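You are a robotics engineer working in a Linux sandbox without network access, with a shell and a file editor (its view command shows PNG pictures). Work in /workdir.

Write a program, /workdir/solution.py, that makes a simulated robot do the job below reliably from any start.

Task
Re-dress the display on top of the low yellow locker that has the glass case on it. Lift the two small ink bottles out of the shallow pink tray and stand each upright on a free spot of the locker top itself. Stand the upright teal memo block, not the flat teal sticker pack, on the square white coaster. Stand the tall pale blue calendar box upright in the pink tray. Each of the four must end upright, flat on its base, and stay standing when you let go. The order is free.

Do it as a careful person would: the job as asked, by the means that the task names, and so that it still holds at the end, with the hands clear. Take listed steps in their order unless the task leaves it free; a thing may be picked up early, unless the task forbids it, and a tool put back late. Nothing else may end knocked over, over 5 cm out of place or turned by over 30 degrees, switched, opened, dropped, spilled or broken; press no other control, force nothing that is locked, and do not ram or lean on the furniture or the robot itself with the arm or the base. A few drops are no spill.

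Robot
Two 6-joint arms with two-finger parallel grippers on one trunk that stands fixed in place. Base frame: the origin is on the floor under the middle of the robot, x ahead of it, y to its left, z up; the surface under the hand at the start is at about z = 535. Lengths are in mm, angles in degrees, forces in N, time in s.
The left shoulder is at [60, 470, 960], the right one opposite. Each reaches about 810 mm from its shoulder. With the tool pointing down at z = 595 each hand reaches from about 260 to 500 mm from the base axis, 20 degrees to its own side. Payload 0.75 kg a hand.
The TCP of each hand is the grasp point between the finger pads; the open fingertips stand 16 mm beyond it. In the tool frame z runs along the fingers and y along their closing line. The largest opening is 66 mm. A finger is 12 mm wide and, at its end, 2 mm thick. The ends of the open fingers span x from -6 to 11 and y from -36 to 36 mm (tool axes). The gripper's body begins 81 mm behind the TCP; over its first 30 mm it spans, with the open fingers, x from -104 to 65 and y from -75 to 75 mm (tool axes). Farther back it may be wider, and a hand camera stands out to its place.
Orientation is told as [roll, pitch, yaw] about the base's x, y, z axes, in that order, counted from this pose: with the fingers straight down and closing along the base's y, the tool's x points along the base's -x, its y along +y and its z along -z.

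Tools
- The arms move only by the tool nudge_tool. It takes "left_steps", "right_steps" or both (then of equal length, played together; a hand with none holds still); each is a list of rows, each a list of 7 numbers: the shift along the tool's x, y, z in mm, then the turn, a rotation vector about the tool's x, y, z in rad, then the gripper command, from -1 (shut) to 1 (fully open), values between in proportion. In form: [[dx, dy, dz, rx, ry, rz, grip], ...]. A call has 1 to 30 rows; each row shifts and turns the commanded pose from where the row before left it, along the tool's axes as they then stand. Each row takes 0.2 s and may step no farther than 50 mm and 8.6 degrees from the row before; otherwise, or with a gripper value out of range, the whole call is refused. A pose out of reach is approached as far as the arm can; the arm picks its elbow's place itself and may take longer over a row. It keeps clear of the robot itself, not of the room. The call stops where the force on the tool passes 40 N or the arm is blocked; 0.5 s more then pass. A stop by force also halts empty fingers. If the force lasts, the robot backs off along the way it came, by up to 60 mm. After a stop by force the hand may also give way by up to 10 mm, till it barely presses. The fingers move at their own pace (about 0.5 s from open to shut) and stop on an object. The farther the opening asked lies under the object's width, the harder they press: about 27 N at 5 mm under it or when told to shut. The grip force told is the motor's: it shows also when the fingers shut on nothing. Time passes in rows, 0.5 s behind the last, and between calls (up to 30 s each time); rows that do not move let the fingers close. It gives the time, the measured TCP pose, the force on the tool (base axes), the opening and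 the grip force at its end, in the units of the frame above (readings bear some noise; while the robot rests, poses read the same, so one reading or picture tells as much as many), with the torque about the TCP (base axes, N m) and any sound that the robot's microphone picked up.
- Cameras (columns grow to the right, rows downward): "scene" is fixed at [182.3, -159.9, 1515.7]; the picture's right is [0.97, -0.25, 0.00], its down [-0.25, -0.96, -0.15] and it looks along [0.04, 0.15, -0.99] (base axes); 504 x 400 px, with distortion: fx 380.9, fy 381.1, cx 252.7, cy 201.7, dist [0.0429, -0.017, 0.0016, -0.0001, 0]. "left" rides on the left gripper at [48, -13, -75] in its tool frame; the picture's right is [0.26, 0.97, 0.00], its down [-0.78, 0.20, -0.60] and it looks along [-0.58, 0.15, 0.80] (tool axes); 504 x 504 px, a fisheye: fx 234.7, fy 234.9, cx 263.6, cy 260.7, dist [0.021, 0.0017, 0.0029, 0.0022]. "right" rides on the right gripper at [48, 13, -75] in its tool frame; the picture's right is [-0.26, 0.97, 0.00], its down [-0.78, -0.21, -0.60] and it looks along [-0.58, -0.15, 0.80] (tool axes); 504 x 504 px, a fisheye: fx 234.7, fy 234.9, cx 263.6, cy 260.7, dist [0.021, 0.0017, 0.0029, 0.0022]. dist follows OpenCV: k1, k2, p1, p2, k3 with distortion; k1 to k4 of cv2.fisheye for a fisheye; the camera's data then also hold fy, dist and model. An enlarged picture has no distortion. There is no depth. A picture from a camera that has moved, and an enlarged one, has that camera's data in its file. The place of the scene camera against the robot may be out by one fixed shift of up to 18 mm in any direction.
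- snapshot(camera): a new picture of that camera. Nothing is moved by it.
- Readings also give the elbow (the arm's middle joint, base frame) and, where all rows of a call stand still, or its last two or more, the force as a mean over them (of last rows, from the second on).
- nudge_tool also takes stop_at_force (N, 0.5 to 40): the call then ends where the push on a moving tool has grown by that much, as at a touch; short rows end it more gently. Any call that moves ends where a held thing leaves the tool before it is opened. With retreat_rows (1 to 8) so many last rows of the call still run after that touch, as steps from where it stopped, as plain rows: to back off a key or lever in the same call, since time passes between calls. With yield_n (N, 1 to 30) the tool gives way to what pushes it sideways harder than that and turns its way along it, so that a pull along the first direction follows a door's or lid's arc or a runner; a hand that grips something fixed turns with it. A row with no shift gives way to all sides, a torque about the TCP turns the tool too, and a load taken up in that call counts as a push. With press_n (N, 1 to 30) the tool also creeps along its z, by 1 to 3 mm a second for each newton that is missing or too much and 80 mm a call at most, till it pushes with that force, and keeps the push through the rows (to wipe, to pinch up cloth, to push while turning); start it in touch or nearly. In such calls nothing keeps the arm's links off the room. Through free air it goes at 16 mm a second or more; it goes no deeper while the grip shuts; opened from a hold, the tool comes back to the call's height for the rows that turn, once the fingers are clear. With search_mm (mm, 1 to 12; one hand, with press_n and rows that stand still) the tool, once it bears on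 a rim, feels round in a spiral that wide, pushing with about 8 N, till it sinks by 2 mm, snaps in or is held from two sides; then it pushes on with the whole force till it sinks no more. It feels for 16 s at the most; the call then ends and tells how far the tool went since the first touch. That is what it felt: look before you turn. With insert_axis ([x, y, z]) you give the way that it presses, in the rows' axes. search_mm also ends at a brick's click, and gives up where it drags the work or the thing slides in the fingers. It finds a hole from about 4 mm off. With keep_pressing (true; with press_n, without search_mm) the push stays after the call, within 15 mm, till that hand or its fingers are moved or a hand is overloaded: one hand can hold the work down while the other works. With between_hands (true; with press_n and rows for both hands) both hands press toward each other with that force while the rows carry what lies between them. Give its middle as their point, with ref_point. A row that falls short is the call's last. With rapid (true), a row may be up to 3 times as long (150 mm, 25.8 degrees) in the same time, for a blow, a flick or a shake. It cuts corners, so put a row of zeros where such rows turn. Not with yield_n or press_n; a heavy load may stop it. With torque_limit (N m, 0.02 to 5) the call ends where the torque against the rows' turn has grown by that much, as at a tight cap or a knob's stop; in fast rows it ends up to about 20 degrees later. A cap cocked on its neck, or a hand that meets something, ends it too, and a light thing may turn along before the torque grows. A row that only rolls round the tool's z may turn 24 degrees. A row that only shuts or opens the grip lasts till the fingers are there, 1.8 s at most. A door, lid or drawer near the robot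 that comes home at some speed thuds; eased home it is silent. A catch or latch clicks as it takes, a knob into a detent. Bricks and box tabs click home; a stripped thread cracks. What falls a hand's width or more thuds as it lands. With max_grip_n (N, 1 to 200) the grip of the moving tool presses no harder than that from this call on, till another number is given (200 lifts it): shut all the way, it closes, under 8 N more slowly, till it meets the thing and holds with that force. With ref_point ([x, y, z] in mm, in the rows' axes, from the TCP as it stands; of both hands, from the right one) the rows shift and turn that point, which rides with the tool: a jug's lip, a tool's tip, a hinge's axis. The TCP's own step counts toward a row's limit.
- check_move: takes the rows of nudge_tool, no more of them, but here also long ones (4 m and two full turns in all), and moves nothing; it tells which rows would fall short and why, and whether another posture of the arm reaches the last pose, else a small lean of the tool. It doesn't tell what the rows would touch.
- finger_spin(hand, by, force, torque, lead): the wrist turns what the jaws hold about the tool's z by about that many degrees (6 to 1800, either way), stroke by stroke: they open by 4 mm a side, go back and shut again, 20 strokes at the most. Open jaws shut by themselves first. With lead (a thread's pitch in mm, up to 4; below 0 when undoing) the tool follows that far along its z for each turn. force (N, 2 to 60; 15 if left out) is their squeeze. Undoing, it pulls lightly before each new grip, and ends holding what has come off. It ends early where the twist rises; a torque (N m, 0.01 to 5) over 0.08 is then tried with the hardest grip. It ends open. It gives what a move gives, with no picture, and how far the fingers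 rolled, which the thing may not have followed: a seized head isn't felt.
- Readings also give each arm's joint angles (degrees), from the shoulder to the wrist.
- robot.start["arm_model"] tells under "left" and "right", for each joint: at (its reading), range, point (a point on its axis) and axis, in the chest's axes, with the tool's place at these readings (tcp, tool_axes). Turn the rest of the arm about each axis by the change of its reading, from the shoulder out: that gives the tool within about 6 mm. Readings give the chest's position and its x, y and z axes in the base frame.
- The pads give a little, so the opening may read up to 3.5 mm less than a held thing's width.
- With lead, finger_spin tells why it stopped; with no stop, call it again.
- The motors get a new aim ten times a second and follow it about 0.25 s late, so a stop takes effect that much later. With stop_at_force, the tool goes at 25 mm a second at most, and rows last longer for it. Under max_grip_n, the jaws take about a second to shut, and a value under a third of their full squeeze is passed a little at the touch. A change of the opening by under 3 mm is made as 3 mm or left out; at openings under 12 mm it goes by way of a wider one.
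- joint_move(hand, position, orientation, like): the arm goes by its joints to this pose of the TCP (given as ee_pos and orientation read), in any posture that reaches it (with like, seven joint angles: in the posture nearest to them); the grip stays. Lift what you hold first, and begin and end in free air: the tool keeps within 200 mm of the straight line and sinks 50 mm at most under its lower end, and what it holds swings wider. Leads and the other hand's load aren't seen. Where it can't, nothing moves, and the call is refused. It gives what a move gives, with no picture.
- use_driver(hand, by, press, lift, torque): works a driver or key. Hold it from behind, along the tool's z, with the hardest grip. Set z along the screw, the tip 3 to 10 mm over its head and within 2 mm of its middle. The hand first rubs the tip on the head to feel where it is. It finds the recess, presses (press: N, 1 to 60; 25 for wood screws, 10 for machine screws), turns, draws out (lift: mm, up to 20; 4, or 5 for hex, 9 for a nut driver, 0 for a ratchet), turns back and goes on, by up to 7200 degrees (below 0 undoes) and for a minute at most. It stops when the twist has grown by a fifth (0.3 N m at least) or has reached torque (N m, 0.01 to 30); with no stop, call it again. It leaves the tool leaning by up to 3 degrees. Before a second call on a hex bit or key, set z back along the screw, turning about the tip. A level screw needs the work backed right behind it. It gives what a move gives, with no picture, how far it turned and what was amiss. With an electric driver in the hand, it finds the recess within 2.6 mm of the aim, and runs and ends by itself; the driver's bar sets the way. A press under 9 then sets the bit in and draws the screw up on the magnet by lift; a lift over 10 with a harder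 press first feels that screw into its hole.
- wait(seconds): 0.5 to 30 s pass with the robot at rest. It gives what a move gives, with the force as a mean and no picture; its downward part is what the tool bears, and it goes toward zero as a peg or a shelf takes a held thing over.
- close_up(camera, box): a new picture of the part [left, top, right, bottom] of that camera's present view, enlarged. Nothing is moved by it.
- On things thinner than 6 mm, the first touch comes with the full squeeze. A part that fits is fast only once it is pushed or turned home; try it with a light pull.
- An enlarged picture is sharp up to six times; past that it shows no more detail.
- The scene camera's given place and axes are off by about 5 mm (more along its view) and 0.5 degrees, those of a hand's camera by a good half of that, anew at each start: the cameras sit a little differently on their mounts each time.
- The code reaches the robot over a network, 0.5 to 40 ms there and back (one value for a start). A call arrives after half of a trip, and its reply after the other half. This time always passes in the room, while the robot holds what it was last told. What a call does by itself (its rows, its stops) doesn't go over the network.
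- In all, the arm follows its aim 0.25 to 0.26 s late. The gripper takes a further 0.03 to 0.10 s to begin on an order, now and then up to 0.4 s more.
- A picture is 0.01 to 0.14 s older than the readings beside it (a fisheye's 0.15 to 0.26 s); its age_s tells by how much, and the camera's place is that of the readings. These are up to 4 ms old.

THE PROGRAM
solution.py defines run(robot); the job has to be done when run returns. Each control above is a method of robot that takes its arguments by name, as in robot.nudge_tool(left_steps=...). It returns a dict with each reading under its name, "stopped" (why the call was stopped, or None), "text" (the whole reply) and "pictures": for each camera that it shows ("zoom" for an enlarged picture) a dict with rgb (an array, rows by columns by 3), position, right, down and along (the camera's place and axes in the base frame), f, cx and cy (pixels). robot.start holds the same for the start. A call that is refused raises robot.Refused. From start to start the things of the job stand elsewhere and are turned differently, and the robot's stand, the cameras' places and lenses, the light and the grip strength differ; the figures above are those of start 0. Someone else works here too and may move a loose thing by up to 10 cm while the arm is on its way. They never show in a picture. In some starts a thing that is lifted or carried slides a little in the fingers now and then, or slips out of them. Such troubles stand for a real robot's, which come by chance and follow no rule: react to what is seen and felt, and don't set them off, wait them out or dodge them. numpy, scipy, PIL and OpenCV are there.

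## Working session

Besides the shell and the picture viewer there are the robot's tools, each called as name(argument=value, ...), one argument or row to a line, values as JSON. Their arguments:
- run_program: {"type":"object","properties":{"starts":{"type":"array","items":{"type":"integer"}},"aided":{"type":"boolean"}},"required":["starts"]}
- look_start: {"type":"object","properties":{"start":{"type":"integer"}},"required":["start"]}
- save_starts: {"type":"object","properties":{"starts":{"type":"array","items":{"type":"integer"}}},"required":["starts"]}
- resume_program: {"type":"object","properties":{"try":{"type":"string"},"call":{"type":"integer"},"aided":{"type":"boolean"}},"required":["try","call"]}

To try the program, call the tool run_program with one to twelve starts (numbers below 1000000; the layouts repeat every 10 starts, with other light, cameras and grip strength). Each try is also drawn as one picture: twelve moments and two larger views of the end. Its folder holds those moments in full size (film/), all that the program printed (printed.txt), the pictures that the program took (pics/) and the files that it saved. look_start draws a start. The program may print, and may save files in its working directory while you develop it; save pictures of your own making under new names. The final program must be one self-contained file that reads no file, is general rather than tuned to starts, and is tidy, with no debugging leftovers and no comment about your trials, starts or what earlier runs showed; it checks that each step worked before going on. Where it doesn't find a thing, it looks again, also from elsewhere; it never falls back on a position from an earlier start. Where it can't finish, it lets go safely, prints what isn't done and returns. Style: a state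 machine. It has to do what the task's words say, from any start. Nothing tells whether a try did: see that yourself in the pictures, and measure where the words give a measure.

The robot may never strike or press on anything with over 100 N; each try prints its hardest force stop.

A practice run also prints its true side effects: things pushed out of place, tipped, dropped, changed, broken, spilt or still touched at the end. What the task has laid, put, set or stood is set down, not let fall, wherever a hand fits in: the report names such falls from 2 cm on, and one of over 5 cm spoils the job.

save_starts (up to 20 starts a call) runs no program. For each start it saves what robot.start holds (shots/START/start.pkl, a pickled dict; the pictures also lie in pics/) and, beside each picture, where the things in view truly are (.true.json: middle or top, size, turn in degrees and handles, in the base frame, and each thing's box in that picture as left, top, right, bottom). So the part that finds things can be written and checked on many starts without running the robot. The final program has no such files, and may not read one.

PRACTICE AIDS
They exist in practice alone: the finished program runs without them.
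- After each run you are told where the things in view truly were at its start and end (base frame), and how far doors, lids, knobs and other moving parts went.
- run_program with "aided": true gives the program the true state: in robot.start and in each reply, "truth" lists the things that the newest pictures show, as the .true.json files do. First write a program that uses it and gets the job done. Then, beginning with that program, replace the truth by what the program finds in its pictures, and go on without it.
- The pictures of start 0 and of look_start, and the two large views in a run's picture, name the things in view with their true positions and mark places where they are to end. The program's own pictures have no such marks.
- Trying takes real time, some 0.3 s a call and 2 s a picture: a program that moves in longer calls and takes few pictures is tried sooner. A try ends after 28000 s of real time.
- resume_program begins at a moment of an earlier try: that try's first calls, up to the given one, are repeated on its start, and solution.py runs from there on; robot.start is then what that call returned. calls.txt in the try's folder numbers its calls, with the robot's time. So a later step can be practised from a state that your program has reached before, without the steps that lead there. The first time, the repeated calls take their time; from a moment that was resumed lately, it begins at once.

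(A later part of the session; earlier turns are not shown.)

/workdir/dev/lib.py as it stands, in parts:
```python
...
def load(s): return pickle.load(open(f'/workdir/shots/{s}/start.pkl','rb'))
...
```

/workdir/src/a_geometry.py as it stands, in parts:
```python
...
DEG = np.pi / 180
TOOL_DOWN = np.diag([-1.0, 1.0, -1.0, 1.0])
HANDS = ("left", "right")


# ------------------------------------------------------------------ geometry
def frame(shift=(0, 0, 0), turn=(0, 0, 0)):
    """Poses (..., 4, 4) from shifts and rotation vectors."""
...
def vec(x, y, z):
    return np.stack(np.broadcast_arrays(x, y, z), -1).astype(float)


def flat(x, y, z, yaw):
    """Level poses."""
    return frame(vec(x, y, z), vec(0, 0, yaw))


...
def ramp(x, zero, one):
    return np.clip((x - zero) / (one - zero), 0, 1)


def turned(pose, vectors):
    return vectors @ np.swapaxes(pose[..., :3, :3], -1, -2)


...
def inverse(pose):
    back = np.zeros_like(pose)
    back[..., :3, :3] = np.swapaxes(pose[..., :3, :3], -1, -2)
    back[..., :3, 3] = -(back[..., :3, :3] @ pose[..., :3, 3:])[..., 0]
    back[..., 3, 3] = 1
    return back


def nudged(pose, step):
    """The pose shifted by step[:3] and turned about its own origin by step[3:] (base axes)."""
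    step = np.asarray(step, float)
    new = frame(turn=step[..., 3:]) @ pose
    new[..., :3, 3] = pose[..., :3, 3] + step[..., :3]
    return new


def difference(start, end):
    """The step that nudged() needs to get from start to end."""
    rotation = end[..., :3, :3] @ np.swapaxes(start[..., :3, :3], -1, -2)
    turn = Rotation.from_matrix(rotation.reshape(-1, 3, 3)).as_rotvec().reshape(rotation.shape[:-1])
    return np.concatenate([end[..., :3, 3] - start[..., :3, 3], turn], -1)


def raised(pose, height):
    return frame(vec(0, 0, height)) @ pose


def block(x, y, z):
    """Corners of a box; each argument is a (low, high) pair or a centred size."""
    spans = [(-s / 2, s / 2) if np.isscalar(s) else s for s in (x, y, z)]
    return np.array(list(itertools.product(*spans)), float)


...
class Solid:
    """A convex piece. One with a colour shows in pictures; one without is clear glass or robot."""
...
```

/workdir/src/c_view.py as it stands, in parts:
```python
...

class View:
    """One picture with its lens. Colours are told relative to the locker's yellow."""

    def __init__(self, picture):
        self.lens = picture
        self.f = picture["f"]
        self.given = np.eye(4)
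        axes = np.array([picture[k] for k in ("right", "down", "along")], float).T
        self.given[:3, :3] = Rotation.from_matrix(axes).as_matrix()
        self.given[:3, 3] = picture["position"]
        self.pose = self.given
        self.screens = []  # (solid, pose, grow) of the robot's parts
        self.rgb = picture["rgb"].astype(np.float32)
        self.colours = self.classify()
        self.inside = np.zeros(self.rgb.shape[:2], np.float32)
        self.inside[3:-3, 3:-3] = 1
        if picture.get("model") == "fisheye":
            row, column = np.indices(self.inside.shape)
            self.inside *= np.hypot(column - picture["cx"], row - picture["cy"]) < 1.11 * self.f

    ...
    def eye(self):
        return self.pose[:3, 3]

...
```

```bash
cd /workdir && cat dev/fit0.py && python3 -c "
import json
L=json.load(open('dev/layouts.json'))
for k,v in (L.items() if isinstance(L,dict) else enumerate(L)):
    print(k)
    for t in v:
        if any(w in t['name'] for w in ('bottle','tray','coaster','memo','calend')) or 'top' in t: print('  ',t['name'][:28],t.get('centre',t.get('top')),t.get('yaw'))
" | head -90; python3 -c "
import json
L=json.load(open('/workdir/dev/layouts.json'))
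v=L['0'] if isinstance(L,dict) else L[0]
for t in v: print(t)
" | cut -c1-220
```

```text
import sys; sys.path.insert(0,'dev')
from lib import *; from kin import *
LAY=json.load(open('/workdir/dev/layouts.json'))
def things(s):
    L=LAY[str(s%10)]; top=[t for t in L if 'top' in t][0]['top']
    out=[t for t in L if t['name'] in('memo block','coaster','boxed desk calendar','nib drying tray')]
    out+=[dict(name='steal',centre=[top[0]+13,top[1]+356,539],size=[55,75,8],yaw=-90),dict(name='spink',centre=[top[0]+41,top[1]+473,539],size=[55,75,8],yaw=-75)]
    return out,top
def chroma(rgb):
    f=cv2.GaussianBlur(rgb.astype(np.float32),(0,0),0.7)+6
    L=np.log(f); return L[...,0]-L[...,1],L[...,2]-L[...,1],L[...,1]
def yref(a,b,g):
    m=(b<-0.35)&(np.abs(a-0.07)<0.2)&(g>np.log(50))
    m&=g>=np.percentile(g[m],40)
    return np.median(a[m]),np.median(b[m]),np.median(g[m])
def sil(t,eye,n=10):
    R=Rz(np.radians(t['yaw'])); h=np.array(t['size'])/2; e=(eye-t['centre'])@R; P=[];T=[]
    for k in range(3):
        i,j=(k+1)%3,(k+2)%3
        for si in(-1,1):
            for sj in(-1,1):
                if (si*e[i]>h[i])!=(sj*e[j]>h[j]) and h[k]>10:
                    p=np.zeros((n,3));p[:,i]=si*h[i];p[:,j]=sj*h[j];p[:,k]=np.linspace(-.85,.85,n)*h[k];P.append(p);T.append(np.tile(np.eye(3)[k],(n,1)))
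    return np.vstack(P)@R.T+t['centre'],np.vstack(T)@R.T
def samp(im,uv): return cv2.remap(im,uv[...,0].astype(np.float32),uv[...,1].astype(np.float32),cv2.INTER_LINEAR,borderValue=0)
def fit(p,TH,piv,x0=None):
    a,b,g=chroma(p['rgb']); a0,b0,g0=yref(a,b,g)
    ok=(g>np.log(38))
    Y=(np.clip((b0*0.45-b)/0.15+.5,0,1)*ok).astype(np.float32); N=((1-Y)*ok).astype(np.float32)
    R0_=camR(p);t0=np.array(p['position']); x=np.zeros(6) if x0 is None else x0.copy()
    def pose(x): Q=expm(x[3:]); return Q@R0_,piv+Q@(t0-piv)+x[:3]
    sg=np.r_[[10]*3,[.08]*3]; lin=(p['rgb'].astype(np.float32)/255)
    for L in(24,24,16,10,6,4,3,3):
        R,t=pose(x); PP=[];UU=[];NN=[];ID=[]
        for k,th in enumerate(TH):
            P,T=sil(th,t); u=proj(p,P,R,t); d=proj(p,P+T,R,t)-u; n=np.c_[d[:,1],-d[:,0]]; n/=np.linalg.norm(n,axis=1)[:,None]
            n*=np.sign(((proj(p,P+(P-th['centre'])*.01,R,t)-u)*n).sum(1))[:,None]
            s=np.arange(-L-3,L+3.1,.5); uv=u[:,None]+n[:,None]*s[None,:,None]
            y=samp(Y,uv);m=samp(N,uv)
            e=np.minimum((m[:,:-12]+m[:,2:-10]+m[:,4:-8])/3,(y[:,12:]+y[:,10:-2]+y[:,8:-4])/3)+.3*(m[:,5:-7]+y[:,7:-5])/2
            sc=s[6:-6]; i=np.argmax(e*(1-.3*np.abs(sc)/L),1); good=e[np.arange(len(u)),i]>.85
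            s0=sc[i]; ss=np.arange(-3,3.1,.5); c=samp(lin,u[:,None]+n[:,None]*(s0[:,None]+ss)[...,None])
            ci,co=c[:,:2].mean(1),c[:,-2:].mean(1); al=((c-co[:,None])*(ci-co)[:,None]).sum(2)/(((ci-co)**2).sum(1)[:,None]+1e-6)
            s1=s0-2.25+.5*np.clip(al[:,2:-2],0,1).sum(1)
            PP.append(P[good]);UU.append((u+n*s1[:,None])[good]);NN.append(n[good]);ID+=[k]*good.sum()
        P,U,n=map(np.vstack,(PP,UU,NN))
        def res(x): return ((proj(p,P,*pose(x))-U)*n).sum(1)
        for it in range(4):
            r=res(x); J=np.stack([(res(x+np.eye(6)[i]*sg[i]*1e-3)-r)/(sg[i]*1e-3) for i in range(6)],1)
            w=1/(1+(r/max(.7,L/5))**2)**2; H=(J.T*w)@J+np.diag(1/sg**2); x=x-np.linalg.solve(H,(J.T*w)@r+x/sg**2)
    r=res(x)
    return x,pose(x),np.sqrt(np.diag(np.linalg.inv(H))),(np.abs(r)<1).sum(),np.median(np.abs(r)),(a,b,g,a0,b0,g0)
if __name__=='__main__':
  np.set_printoptions(precision=1,suppress=True,linewidth=200)
  OUT=[]
  for s in (1,3,8):
    D=pickle.load(open(f'runs/005_start{s}/log.pkl','rb')); TH,top=things(s); x={}
    for e in D['log']:
        if 'pic' not in e: continue
        h=e['h']; piv=np.array(e['r'][h+'_ee_pos'])
        x[h],_,sd,n,med,_=fit(e['pic'],TH,piv,x.get(h))
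        OUT.append(dict(s=s,h=h,x=x[h],sd=sd,n=n,r=e['r'],cmd=e['cmd']))
        if s!=3: print(s,h[0],piv.round(0),np.round(e['r'][h+'_orientation']),'| d',x[h][:3],np.degrees(x[h][3:]),'sd %.1f %.1f'%(sd[:3].max(),np.degrees(sd[3:]).max()),n,round(med,2))
  pickle.dump(OUT,open('dev/err.pkl','wb'))
0
   ink bottle [375.0, -190.0, 567.0] -166.0
   near locker top [370.0, -190.0, 535.0] -90.0
   ink bottle [357.0, -122.0, 567.0] -166.0
   memo block [470.0, 173.0, 585.0] 67.0
   coaster [270.0, 66.0, 537.0] -160.0
   boxed desk calendar [297.0, -354.0, 590.0] 4.0
   nib drying tray [366.0, -156.0, 542.0] -76.0
1
   ink bottle [381.0, -101.0, 567.0] -131.0
   near locker top [420.0, -140.0, 535.0] -90.0
   ink bottle [329.0, -55.0, 567.0] -131.0
   memo block [538.0, 235.0, 585.0] 161.0
   coaster [315.0, 111.0, 537.0] 70.0
   boxed desk calendar [477.0, -250.0, 590.0] 158.0
   nib drying tray [355.0, -78.0, 542.0] -41.0
2
   ink bottle [312.0, -107.0, 567.0] 162.0
   near locker top [420.0, -140.0, 535.0] -90.0
   ink bottle [334.0, -41.0, 567.0] 162.0
   memo block [564.0, 337.0, 585.0] 5.0
   coaster [351.0, 83.0, 537.0] -100.0
   boxed desk calendar [365.0, -242.0, 590.0] 119.0
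   nib drying tray [323.0, -74.0, 542.0] -108.0
3
   ink bottle [293.0, -82.0, 567.0] 95.0
   near locker top [420.0, -140.0, 535.0] -90.0
   ink bottle [363.0, -76.0, 567.0] 95.0
   memo block [556.0, 268.0, 585.0] -60.0
   coaster [398.0, 67.0, 537.0] -93.0
   boxed desk calendar [421.0, -223.0, 590.0] -171.0
   nib drying tray [328.0, -79.0, 542.0] -175.0
4
   ink bottle [374.0, -128.0, 567.0] 149.0
   near locker top [420.0, -140.0, 535.0] -90.0
   ink bottle [410.0, -68.0, 567.0] 149.0
   memo block [548.0, 188.0, 585.0] -57.0
   coaster [391.0, 111.0, 537.0] -64.0
   boxed desk calendar [534.0, -263.0, 590.0] 141.0
   nib drying tray [392.0, -98.0, 542.0] -121.0
5
   ink bottle [309.0, -98.0, 567.0] 89.0
   near locker top [370.0, -140.0, 535.0] -90.0
   ink bottle [379.0, -98.0, 567.0] 89.0
   memo block [513.0, 221.0, 585.0] -40.0
   coaster [282.0, 71.0, 537.0] -142.0
   boxed desk calendar [360.0, -225.0, 590.0] 147.0
   nib drying tray [344.0, -98.0, 542.0] 179.0
6
   ink bottle [297.0, -181.0, 567.0] 140.0
   near locker top [370.0, -190.0, 535.0] -90.0
   ink bottle [341.0, -127.0, 567.0] 140.0
   memo block [500.0, 175.0, 585.0] 142.0
   coaster [262.0, 108.0, 537.0] -139.0
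   boxed desk calendar [383.0, -326.0, 590.0] -164.0
   nib drying tray [319.0, -154.0, 542.0] -130.0
7
   ink bottle [493.0, -204.0, 567.0] -107.0
   near locker top [370.0, -190.0, 535.0] -90.0
   ink bottle [425.0, -184.0, 567.0] -107.0
   memo block [505.0, 268.0, 585.0] -82.0
   coaster [262.0, 7.0, 537.0] 61.0
   boxed desk calendar [314.0, -291.0, 590.0] 110.0
   nib drying tray [459.0, -194.0, 542.0] -17.0
8
   ink bottle [324.0, -121.0, 567.0] -15.0
   near locker top [370.0, -190.0, 535.0] -90.0
   ink bottle [306.0, -189.0, 567.0] -15.0
   memo block [525.0, 169.0, 585.0] -150.0
   coaster [276.0, 33.0, 537.0] -150.0
   boxed desk calendar [474.0, -329.0, 590.0] 38.0
   nib drying tray [315.0, -155.0, 542.0] 75.0
9
   ink bottle [319.0, -79.0, 567.0] 110.0
   near locker top [420.0, -140.0, 535.0] -90.0
   ink bottle [385.0, -55.0, 567.0] 110.0
   memo block [552.0, 197.0, 585.0] 29.0
   coaster [361.0, 82.0, 537.0] -10.0
   boxed desk calendar [530.0, -156.0, 590.0] 84.0
   nib drying tray [352.0, -67.0, 542.0] -160.0
{'name': 'ink bottle', 'centre': [375.0, -190.0, 567.0], 'size': [42.0, 34.0, 56.0], 'yaw': -166.0, 'tilt': 0, 'foot_top_z': [539.0, 595.0], 'box': [325, 79, 365, 116]}
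{'name': 'near locker top', 'top': [370.0, -190.0, 535.0], 'size': [1560.0, 300.0], 'yaw': -90.0}
{'name': 'ink bottle', 'centre': [357.0, -122.0, 567.0], 'size': [42.0, 34.0, 56.0], 'yaw': -166.0, 'tilt': 0, 'foot_top_z': [539.0, 595.0], 'box': [357, 59, 404, 101]}
{'name': 'memo block', 'centre': [470.0, 173.0, 585.0], 'size': [85.0, 30.0, 100.0], 'yaw': 67.0, 'tilt': 0, 'foot_top_z': [535.0, 635.0], 'box': [471, 93, 526, 145]}
{'name': 'coaster', 'centre': [270.0, 66.0, 537.0], 'size': [95.0, 95.0, 4.0], 'yaw': -160.0, 'tilt': 0, 'foot_top_z': [535.0, 539.0], 'box': [416, 9, 494, 82]}
{'name': 'boxed desk calendar', 'centre': [297.0, -354.0, 590.0], 'size': [120.0, 45.0, 110.0], 'yaw': 4.0, 'tilt': 0, 'foot_top_z': [535.0, 645.0], 'box': [157, 24, 258, 135]}
{'name': 'nib drying tray', 'centre': [366.0, -156.0, 542.0], 'size': [140.0, 110.0, 14.0], 'yaw': -76.0, 'tilt': 0, 'foot_top_z': [535.0, 549.0], 'box': [299, 31, 415, 147]}
{'name': 'wooden bookmark', 'centre': [470.0, 35.0, 640.0], 'size': [36.0, 200.0, 2.0], 'yaw': -90.0, 'tilt': 75, 'foot_top_z': [543.0, 737.0], 'box': [443, 109, 534, 179]}
{'name': 'wooden bookmark', 'centre': [473.0, 35.0, 640.0], 'size': [36.0, 200.0, 2.0], 'yaw': -90.0, 'tilt': 75, 'foot_top_z': [543.0, 737.0], 'box': [445, 118, 534, 181]}
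{'name': 'wooden bookmark', 'centre': [476.0, 35.0, 640.0], 'size': [36.0, 200.0, 2.0], 'yaw': -90.0, 'tilt': 75, 'foot_top_z': [543.0, 737.0], 'box': [445, 120, 534, 183]}
{'name': 'candy pouch', 'centre': [605.0, -262.0, 750.0], 'size': [125.0, 54.0, 180.0], 'yaw': -91.0, 'tilt': 0, 'foot_top_z': [660.0, 840.0], 'box': [315, 250, 404, 382]}
{'name': 'display glass', 'centre': [460.0, 35.0, 600.0], 'size': [66.0, 63.0, 130.0], 'yaw': 0.0, 'tilt': 0, 'foot_top_z': [535.0, 665.0], 'box': [426, 84, 522, 167]}
{'name': 'sticker pack', 'centre': [383.0, 166.0, 539.0], 'size': [55.0, 75.0, 8.0], 'yaw': -90.0, 'tilt': 0, 'foot_top_z': [535.0, 543.0], 'box': [466, 47, 518, 116]}
{'name': 'wooden bookmark', 'centre': [519.0, -74.0, 633.0], 'size': [36.0, 200.0, 2.0], 'yaw': -90.0, 'tilt': 62, 'foot_top_z': [544.0, 721.0], 'box': [401, 132, 480, 224]}
{'name': 'candy pouch', 'centre': [604.0, -134.0, 750.0], 'size': [125.0, 54.0, 180.0], 'yaw': -89.0, 'tilt': 0, 'foot_top_z': [660.0, 840.0], 'box': [421, 285, 469, 338]}
{'name': 'wooden bookmark', 'centre': [521.0, -74.0, 632.0], 'size': [36.0, 200.0, 2.0], 'yaw': -90.0, 'tilt': 62, 'foot_top_z': [544.0, 721.0], 'box': [403, 148, 447, 210]}
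{'name': 'candy pouch', 'centre': [671.0, -267.0, 750.0], 'size': [125.0, 56.0, 180.0], 'yaw': -91.0, 'tilt': 0, 'foot_top_z': [660.0, 840.0], 'box': [318, 300, 412, 401]}
{'name': 'candy pouch', 'centre': [671.0, -129.0, 750.0], 'size': [125.0, 54.0, 180.0], 'yaw': -94.0, 'tilt': 0, 'foot_top_z': [660.0, 840.0]}
{'name': 'wooden bookmark', 'centre': [524.0, -74.0, 633.0], 'size': [36.0, 200.0, 2.0], 'yaw': -90.0, 'tilt': 62, 'foot_top_z': [544.0, 721.0], 'box': [403, 150, 446, 210]}
{'name': 'enamel pin box', 'centre': [440.0, -490.0, 574.0], 'size': [80.0, 70.0, 70.0], 'yaw': -88.0, 'tilt': 0, 'foot_top_z': [539.0, 609.0], 'box': [147, 165, 217, 234]}
{'name': 'enamel pin box', 'centre': [360.0, -490.0, 554.0], 'size': [80.0, 50.0, 30.0], 'yaw': -91.0, 'tilt': 0, 'foot_top_z': [539.0, 569.0], 'box': [116, 93, 198, 165]}
{'name': 'glass display case lid', 'centre': [409.0, -630.0, 633.0], 'handles': [[306.0, -630.0, 633.0]], 'moves': 'turns', 'axis': [0.0, 1.0, 0.0], 'pivot': [505.0, -630.0, 632.0], 'now': -0.0, 'shut_open': [0.0, 100.0]
{'name': 'enamel pin box', 'centre': [390.0, -580.0, 571.0], 'size': [75.0, 60.0, 65.0], 'yaw': -85.0, 'tilt': 0, 'foot_top_z': [539.0, 604.0], 'box': [70, 141, 155, 226]}
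```

View /workdir/start0/pics/000_scene.png

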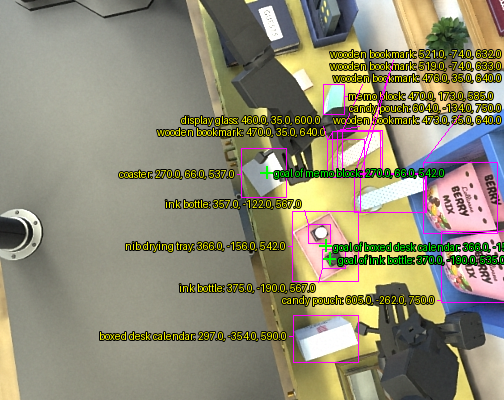

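```bash
cd /workdir && cat > dev/v.py <<'EOF'
import sys; sys.path.insert(0,'dev')
from lib import *
ims=[]
for s in (1,3,8):
    D=pickle.load(open(f'runs/005_start{s}/log.pkl','rb'))
    print(s,[ (i,e.get('h'),np.round(e['cmd'][0]).tolist() if 'cmd' in e else None) for i,e in enumerate(D['log']) if 'pic' in e or 'scene' in e][:60] if s==1 else '')
    for e in D['log']:
        if 'scene' in e:
            p=e['scene']; ims.append(cv2.resize(p['rgb'][:,:,::-1],None,fx=1.33,fy=1.33,interpolation=cv2.INTER_CUBIC))
cv2.imwrite('view/o.png',np.hstack(ims))
EOF
python3 dev/v.py
```

```text
1 [(2, None, None), (3, 'right', [330.0, -260.0, 840.0]), (4, 'right', [330.0, -140.0, 780.0]), (5, 'right', [330.0, -140.0, 780.0]), (6, 'right', [330.0, -140.0, 780.0]), (7, 'right', [330.0, -140.0, 780.0]), (8, 'right', [330.0, -140.0, 780.0]), (9, 'right', [330.0, -140.0, 780.0]), (10, 'right', [330.0, -140.0, 780.0]), (11, 'right', [330.0, -140.0, 780.0]), (12, 'right', [330.0, -140.0, 780.0]), (13, 'right', [330.0, -140.0, 780.0]), (14, 'right', [330.0, -140.0, 780.0]), (15, 'right', [330.0, -140.0, 780.0]), (16, 'right', [300.0, -140.0, 690.0]), (17, 'right', [300.0, -140.0, 720.0]), (18, 'right', [300.0, -80.0, 720.0]), (19, 'right', [300.0, -110.0, 720.0]), (20, 'right', [300.0, -110.0, 800.0]), (21, 'right', [440.0, -140.0, 800.0]), (22, 'right', [440.0, -240.0, 800.0]), (24, 'right', [300.0, -450.0, 850.0]), (25, 'right', [300.0, -450.0, 850.0]), (26, 'right', [300.0, -450.0, 850.0]), (27, 'left', [330.0, 280.0, 840.0]), (28, 'left', [330.0, 160.0, 780.0]), (29, 'left', [330.0, 160.0, 780.0]), (30, 'left', [330.0, 160.0, 780.0]), (31, 'left', [330.0, 160.0, 780.0]), (32, 'left', [330.0, 160.0, 780.0]), (33, 'left', [330.0, 160.0, 780.0]), (34, 'left', [330.0, 160.0, 780.0]),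 (35, 'left', [330.0, 160.0, 780.0]), (36, 'left', [330.0, 160.0, 780.0]), (37, 'left', [330.0, 160.0, 780.0]), (38, 'left', [330.0, 160.0, 780.0]), (39, 'left', [330.0, 160.0, 780.0]), (40, 'left', [300.0, 160.0, 690.0]), (41, 'left', [300.0, 160.0, 720.0]), (42, 'left', [300.0, 100.0, 720.0]), (43, 'left', [300.0, 130.0, 720.0]), (44, 'left', [300.0, 130.0, 800.0]), (45, 'left', [440.0, 160.0, 800.0]), (46, 'left', [440.0, 260.0, 800.0]), (48, 'left', [300.0, 450.0, 850.0]), (49, 'left', [300.0, 450.0, 850.0]), (50, 'left', [300.0, 450.0, 850.0])]
3 
8 
```

View /workdir/view/o.png

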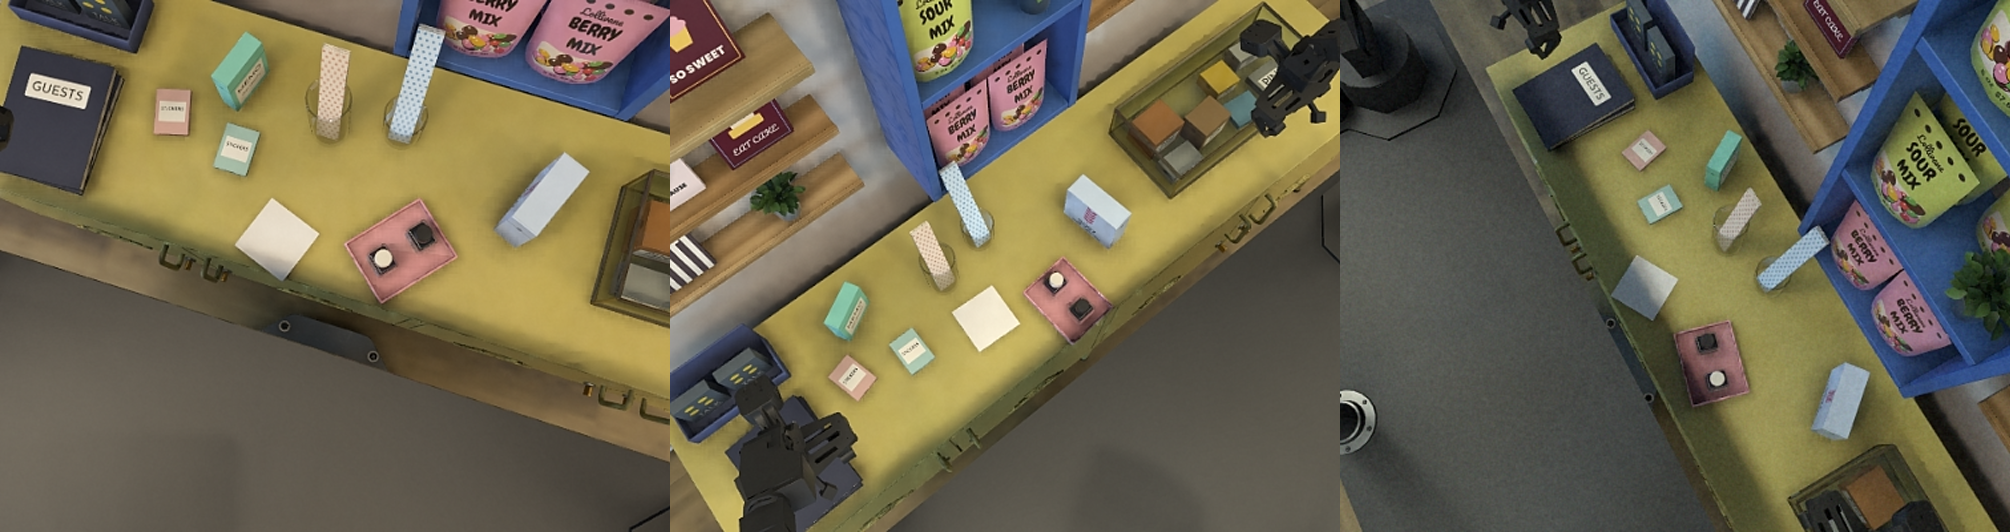

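```bash
cd /workdir && cat > src/d_arm.py <<'EOF'


# ---------------------------------------------------------------------- arms

def finger(side):
    profile = ((16, -6, 6, 2.5), (-40, -12, 30, 15), (-58, -15, 33, 17), (-85, -15, 22, 20))
    return Solid(np.array([(x, side * y, z) for z, *span, thick in profile
                           for x in span for y in (0, thick)], float))


FINGERS = {side: finger(side) for side in (-1, 1)}
UPPER_ARM, FOREARM, WRIST = 305.9, 300.0, 200.0
LINK = Solid(block((-40, 330), 100, 120), pitch=400)
OPEN = 66.0
# Joints: waist, rise of the upper arm, bend of the elbow, then roll, pitch and roll of the wrist.
LOWEST = np.array([-150, 9.7, 15, -120, 12, -171]) * DEG
HIGHEST = np.array([150, 150, 150, 120, 120, 171]) * DEG
EASY = np.array([10, 5, 15, 30, 15, 20]) * DEG  # a comfortable distance from those limits
SAG = np.array([0, 0.42, 0.1, 0, 0, 0]) * DEG  # a joint trails its command by SAG +- FRICTION
FRICTION = np.array([0.2, 0.9, 0.4, 0.25, 0.25, 0.25]) * DEG


class Trouble(Exception):
    """A step did not work."""


class Camera:
    """A camera on a carrier whose pose is read with a small error."""

    def __init__(self, name, read, picture):
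        self.name, self.read = name, read
        self.mount = inverse(read) @ lens_pose(picture)
        self.error = np.zeros(6)
        self.last_look = read

    @property
    def pose(self):
        return nudged(self.read, self.error)


class Arm(Camera):
    """One arm. All poses that go in or out are true ones; the reading's error is allowed for."""

    def __init__(self, robot, name):
        self.robot, self.name = robot, name
        self.side = 1 if name == "left" else -1
        self.take(robot.start)
        super().__init__(name, self.read, robot.start["pictures"][name])
        self.shoulder = np.add(robot.start["chest position"], (60, 470 * self.side, 0))
        self.grip = 1.0
        self.slack = np.zeros(6)  # where in its friction band each joint is, -1 to 1
        self.load = None
        self.body = [Solid(block((-24, 28), 150, (-112, -81))),
                     Solid(block(80, 80, (-240, -100)), pitch=20),
                     Solid(block((-104, -30), 46, (-145, -81))),
                     Solid(block((38, 65), sorted((0, -28 * self.side)), (-92, -62)))]

    def take(self, reply):
        self.read = frame(reply[f"{self.name}_ee_pos"])
        turn = Rotation.from_euler("xyz", reply[f"{self.name}_orientation"], degrees=True)
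        self.read[:3, :3] = turn.as_matrix() @ TOOL_DOWN[:3, :3]
        self.opening = reply[f"{self.name}_gripper_width"]

    def parts(self, opening=None):
        """The hand's solids with their poses in the tool frame."""
        half = (self.opening if opening is None else opening) / 2
        return ([(solid, frame((0, side * half, 0))) for side, solid in FINGERS.items()]
                + [(solid, np.eye(4)) for solid in self.body])

    def links(self, joints):
        """Frames of upper arm, forearm and tool for these joint angles."""
        waist, rise, bend, roll, pitch, twist = np.moveaxis(joints, -1, 0)
        upper = frame(self.shoulder, vec(0, 0, waist)) @ frame(turn=vec(0, -rise, 0))
        fore = upper @ frame((UPPER_ARM, 0, 0), vec(0, bend, 0))
        tool = (fore @ frame((FOREARM, 0, 0), vec(roll, 0, 0)) @ frame(turn=vec(0, pitch, 0))
                @ frame(turn=vec(twist, 0, 0)) @ frame((WRIST, 0, 0), (0, 90 * DEG, 0)))
        return upper, fore, tool

    def joints(self, poses):
        """The joint angles that the motors read at these poses."""
        poses = nudged(poses, -self.error)
        x, y, z = np.moveaxis(poses[..., :3, 3] - WRIST * poses[..., :3, 2] - self.shoulder, -1, 0)
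        stretch = (x * x + y * y + z * z - UPPER_ARM ** 2 - FOREARM ** 2) / (2 * UPPER_ARM * FOREARM)
        waist, bend = np.arctan2(y, x), np.arccos(np.clip(stretch, -1, 1))
        rise = np.arctan2(z, np.hypot(x, y)) + np.arctan2(FOREARM * np.sin(bend),
                                                          UPPER_ARM + FOREARM * np.cos(bend))
        fore = frame(turn=vec(0, 0, waist)) @ frame(turn=vec(0, bend - rise, 0))
        m = inverse(fore) @ poses @ frame(turn=(0, -90 * DEG, 0))
        return np.stack([waist, rise, bend, np.arctan2(m[..., 1, 0], -m[..., 2, 0]),
                         np.arccos(np.clip(m[..., 0, 0], -1, 1)),
                         np.arctan2(m[..., 0, 1], m[..., 0, 2])], -1)

    def strain(self, poses):
        """A cost for poses near the limits of the joints; BARRED or more beyond them."""
        joints = self.joints(poses)
        margin = np.minimum(joints - LOWEST, HIGHEST - joints)
        return (6 * ramp(margin, EASY, 0) ** 2 + BARRED * (margin < 0) * (1 - margin)).sum(-1)

    def follow(self, poses, **options):
        """Go through the poses, one a row, leading each joint by what friction holds it back."""
        joints = self.joints(np.array([self.pose, *poses]))
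        if np.abs(np.diff(joints, axis=0)).max() > 90 * DEG:
            raise Trouble("the wrist cannot turn that way")
        slack = [self.slack]
        for change in np.diff(joints, axis=0):
            slack.append(np.clip(slack[-1] + change / (0.06 * DEG), -1, 1))
        commands = self.links(joints + SAG + FRICTION * np.array(slack))[2]
        rows = []
        for step in difference(np.eye(4), inverse(commands[:-1]) @ commands[1:]):
            count = int(max(np.linalg.norm(step[:3]) / 48, np.linalg.norm(step[3:]) / 0.145)) + 1
            rows += [np.r_[turned(frame(turn=-step[3:] * k / count), step[:3]), step[3:]] / count
                     for k in range(count)]
        self.slack = slack[-1]
        self.play(rows + [np.zeros(6)] * 2, **options)

    def move(self, *goals, speed=30.0, **options):
        """Go in straight lines through the goals, at most speed mm a row, starting and ending softly."""
        corners, poses = [self.pose, *goals], []
        for start, end in zip(corners, corners[1:]):
            spin = self.spin(start, end)
            way = between(start, end, spin, np.array([0, 0.1]))
            step = 10 * difference(*way)
            length = max(np.linalg.norm(step[:3]) / speed, np.linalg.norm(step[3:]) / (7 * DEG))
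            shares = np.linspace(0, 1, int(1.3 * length) + 3)[1:]
            poses += list(between(start, end, spin, shares - 0.05 * np.sin(2 * np.pi * shares)))
        self.follow(poses, **options)

    def spin(self, start, end):
        """The turn about the vertical from start to end, the way round that the wrist allows."""
        a, b = self.joints(np.array([start, end]))
        expected = (b[0] - b[5] - b[3] * 0.5) - (a[0] - a[5] - a[3] * 0.5)
        m = end[:3, :3] @ start[:3, :3].T
        angle = np.arctan2(m[1, 0] - m[0, 1], m[0, 0] + m[1, 1])
        return expected + (angle - expected + np.pi) % (2 * np.pi) - np.pi

    def set_grip(self, opening, **options):
        self.grip = 2 * opening / OPEN - 1
        self.play([np.zeros(6)] * 4, **options)

    def play(self, rows, **options):
        for first in range(0, len(rows), 30):
            steps = [[*map(float, row), self.grip] for row in rows[first:first + 30]]
            reply = self.robot.nudge_tool(**{f"{self.name}_steps": steps}, **options)
            self.take(reply)
            if reply["stopped"]:
                self.slack = np.zeros(6)
                raise Trouble(f"the {self.name} arm stopped: {reply['stopped']}")
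EOF
python3 - <<'EOF'
import re
p='/workdir/src/a_geometry.py'; s=open(p).read()
s=s.replace('''HANDS = ("left", "right")
''','''HANDS = ("left", "right")
BARRED = 1000.0  # the cost of what cannot be done
''')
s=s.replace('''def raised(pose, height):''','''def between(start, end, spin, shares):
    """Poses along the straight line from start to end that turn by spin about the vertical."""
    rest = difference(start, nudged(end, (0, 0, 0, 0, 0, -spin)))
    return nudged(nudged(start, shares[:, None] * rest), shares[:, None] * (0, 0, 0, 0, 0, spin))


def raised(pose, height):''')
open(p,'w').write(s)
p='/workdir/src/c_view.py'; s=open(p).read()
s=s.replace('''class View:
''','''def lens_pose(picture):
    axes = np.array([picture[k] for k in ("right", "down", "along")], float).T
    return frame(picture["position"], Rotation.from_matrix(axes).as_rotvec())


class View:
''')
s=s.replace('''        self.given = np.eye(4)
        axes = np.array([picture[k] for k in ("right", "down", "along")], float).T
        self.given[:3, :3] = Rotation.from_matrix(axes).as_matrix()
        self.given[:3, 3] = picture["position"]
        self.pose = self.given
''','''        self.pose = lens_pose(picture)
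''')
open(p,'w').write(s)
EOF
cat > dev/t_arm.py <<'EOF'
import sys; sys.path.insert(0,'dev')
from lib import *
exec(''.join(open(f).read() for f in sorted(glob.glob('src/[a-d]_*.py'))))
np.set_printoptions(precision=2,suppress=True,linewidth=200)
D=pickle.load(open('runs/005_start3/log.pkl','rb'))
class R: start=D['start']
A={h:Arm(R,h) for h in HANDS}
print(D['start']['pictures']['left']['right'],D['start']['left_orientation'],D['start']['left_ee_pos'])
for e in D['log'][3:51:3]:
    if 'cmd' not in e: continue
    a=A[e['h']]; a.take(e['r']); q=a.joints(a.pose)
    m=inverse(a.read)@lens_pose(e['pic']) if 'pic' in e else a.mount
    print(e['h'][0],q/DEG,e['r'][e['h']+'_joint angles'],np.abs(a.links(q)[2]-a.pose).max().round(5),(difference(a.mount,m)*[1,1,1,57,57,57]))
a=A['right']
s=flat(400,-200,700,0)@TOOL_DOWN
for y in (0,60,120,170,-120,-60):
    e=flat(400,-100,700,y*DEG)@frame(turn=(0.2,0.3,0))@TOOL_DOWN
    sp=a.spin(s,e); w=between(s,e,sp,np.linspace(0,1,5)); print(y,sp/DEG,a.joints(w)[:,5]/DEG,np.abs(w[-1]-e).max().round(6))
EOF
python3 dev/t_arm.py
```

```text
[-0.26  0.97  0.02] [0.9, 0.8, -0.1] [398.7, 119.7, 791.9]
r [ 37.79  67.9  109.72  -0.15  47.38  37.89] [37.8, 10.9, 0.0, 120.9, -0.1, 47.5, 37.8] 0.0 [-0.13  0.25 -0.21  0.04  0.07 -0.03]
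r [ 50.7   48.01  90.67  -0.6   46.76 -68.89] [50.7, 30.8, 0.0, 101.8, -0.6, 46.8, -68.9] 0.0 [-0.64 -1.64  0.   -0.03  0.19  0.03]
r [ 50.65  47.82  90.43  -0.73  47.1  161.05] [50.7, 30.9, 0.0, 101.8, -0.8, 46.9, 161.0] 0.0 [ 1.07 -1.01 -0.2  -0.16  0.14 -0.06]
r [ 58.31  49.68 100.36 -32.55  33.97  84.64] [58.3, 29.1, 0.0, 111.6, -32.5, 33.9, 84.5] 0.0 [-0.41  0.27  0.3  -0.02  0.06 -0.02]
r [50.69 45.86 89.82 -0.76 47.53 51.31] [50.7, 32.9, 0.0, 101.1, -0.7, 47.4, 51.2] 0.0 [-0.22  0.05  0.02 -0.02 -0.01 -0.03]
r [58.11 35.97 81.85 -1.06 43.78 58.77] [58.1, 42.8, 0.0, 93.1, -1.0, 43.7, 58.7] 0.0 [-0.08  0.07 -0.21 -0.04  0.04 -0.01]
r [41.05 38.66 67.88 -0.45 60.34 41.37] [41.1, 40.1, 0.0, 79.1, -0.4, 60.4, 41.3] 0.0 [-0.07  0.23 -0.22  0.01  0.05 -0.04]
r [  4.61  83.44 129.41   0.71  43.89   4.  ] [4.6, -4.6, 0.0, 140.6, 0.7, 43.9, 4.0] 0.0 [-0.36  0.16 -0.08  0.04  0.08  0.01]
l [-34.94  69.87 112.6   -0.66  46.57 -34.69] [34.9, 8.9, 0.0, 123.9, 0.7, 46.5, 34.6] 0.0 [-0.26 -0.04  0.05  0.02 -0.04  0.01]
l [ -48.99   50.06   94.56    0.09   44.78 -168.95] [49.0, 28.7, 0.0, 105.9, 0.0, 44.6, 168.8] 0.0 [-1.65  1.29  0.15 -0.05  0.16  0.07]
l [-48.96  50.    94.5    0.15  45.11  60.43] [49.0, 28.8, 0.0, 105.7, -0.2, 45.1, -60.4] 0.0 [-1.83 -0.92  0.05 -0.12  0.07  0.01]
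l [-56.95  51.7  104.16  33.79  31.73 -85.2 ] [56.9, 27.1, 0.0, 115.4, -33.7, 31.6, 85.1] 0.0 [ 0.16  0.19 -0.05 -0.04 -0.    0.05]
l [-48.98  50.09  94.75   0.26  44.79 -49.36] [49.0, 28.7, 0.0, 106.0, -0.2, 44.8, 49.2] 0.0 [-0.12  0.21 -0.24 -0.01  0.01  0.03]
l [-56.89  38.23  86.54   0.47  41.25 -57.34] [56.9, 40.6, 0.0, 97.7, -0.5, 41.3, 57.3] 0.0 [-0.23  0.05  0.14 -0.05 -0.04  0.  ]
l [-39.41  40.85  72.27  -0.23  58.03 -39.39] [39.4, 38.0, 0.0, 83.5, 0.2, 58.0, 39.4] 0.0 [-0.08  0.07  0.58 -0.08 -0.01 -0.01]
l [ -4.87  83.61 129.75  -1.02  43.9   -4.24] [4.9, -4.8, 0.0, 141.0, 1.0, 43.9, 4.2] 0.0 [ 0.04  0.01  0.37 -0.04 -0.01  0.06]
0 0.0 [38.45 33.39 29.89 27.65 26.48] 0.0
60 59.99999999999998 [ 38.45  19.5    4.71  -6.99 -17.01] 0.0
120 119.99999999999996 [ 38.45   5.89 -19.86 -42.27 -63.91] 0.0
170 170.0 [ 38.45  -5.29 -40.26 -71.42 -99.27] 0.0
-120 239.99999999999997 [  38.45  -20.79  -68.89 -112.5  -166.64] 0.0
-60 -59.99999999999998 [38.45 47.67 57.   66.04 74.64] 0.0
```

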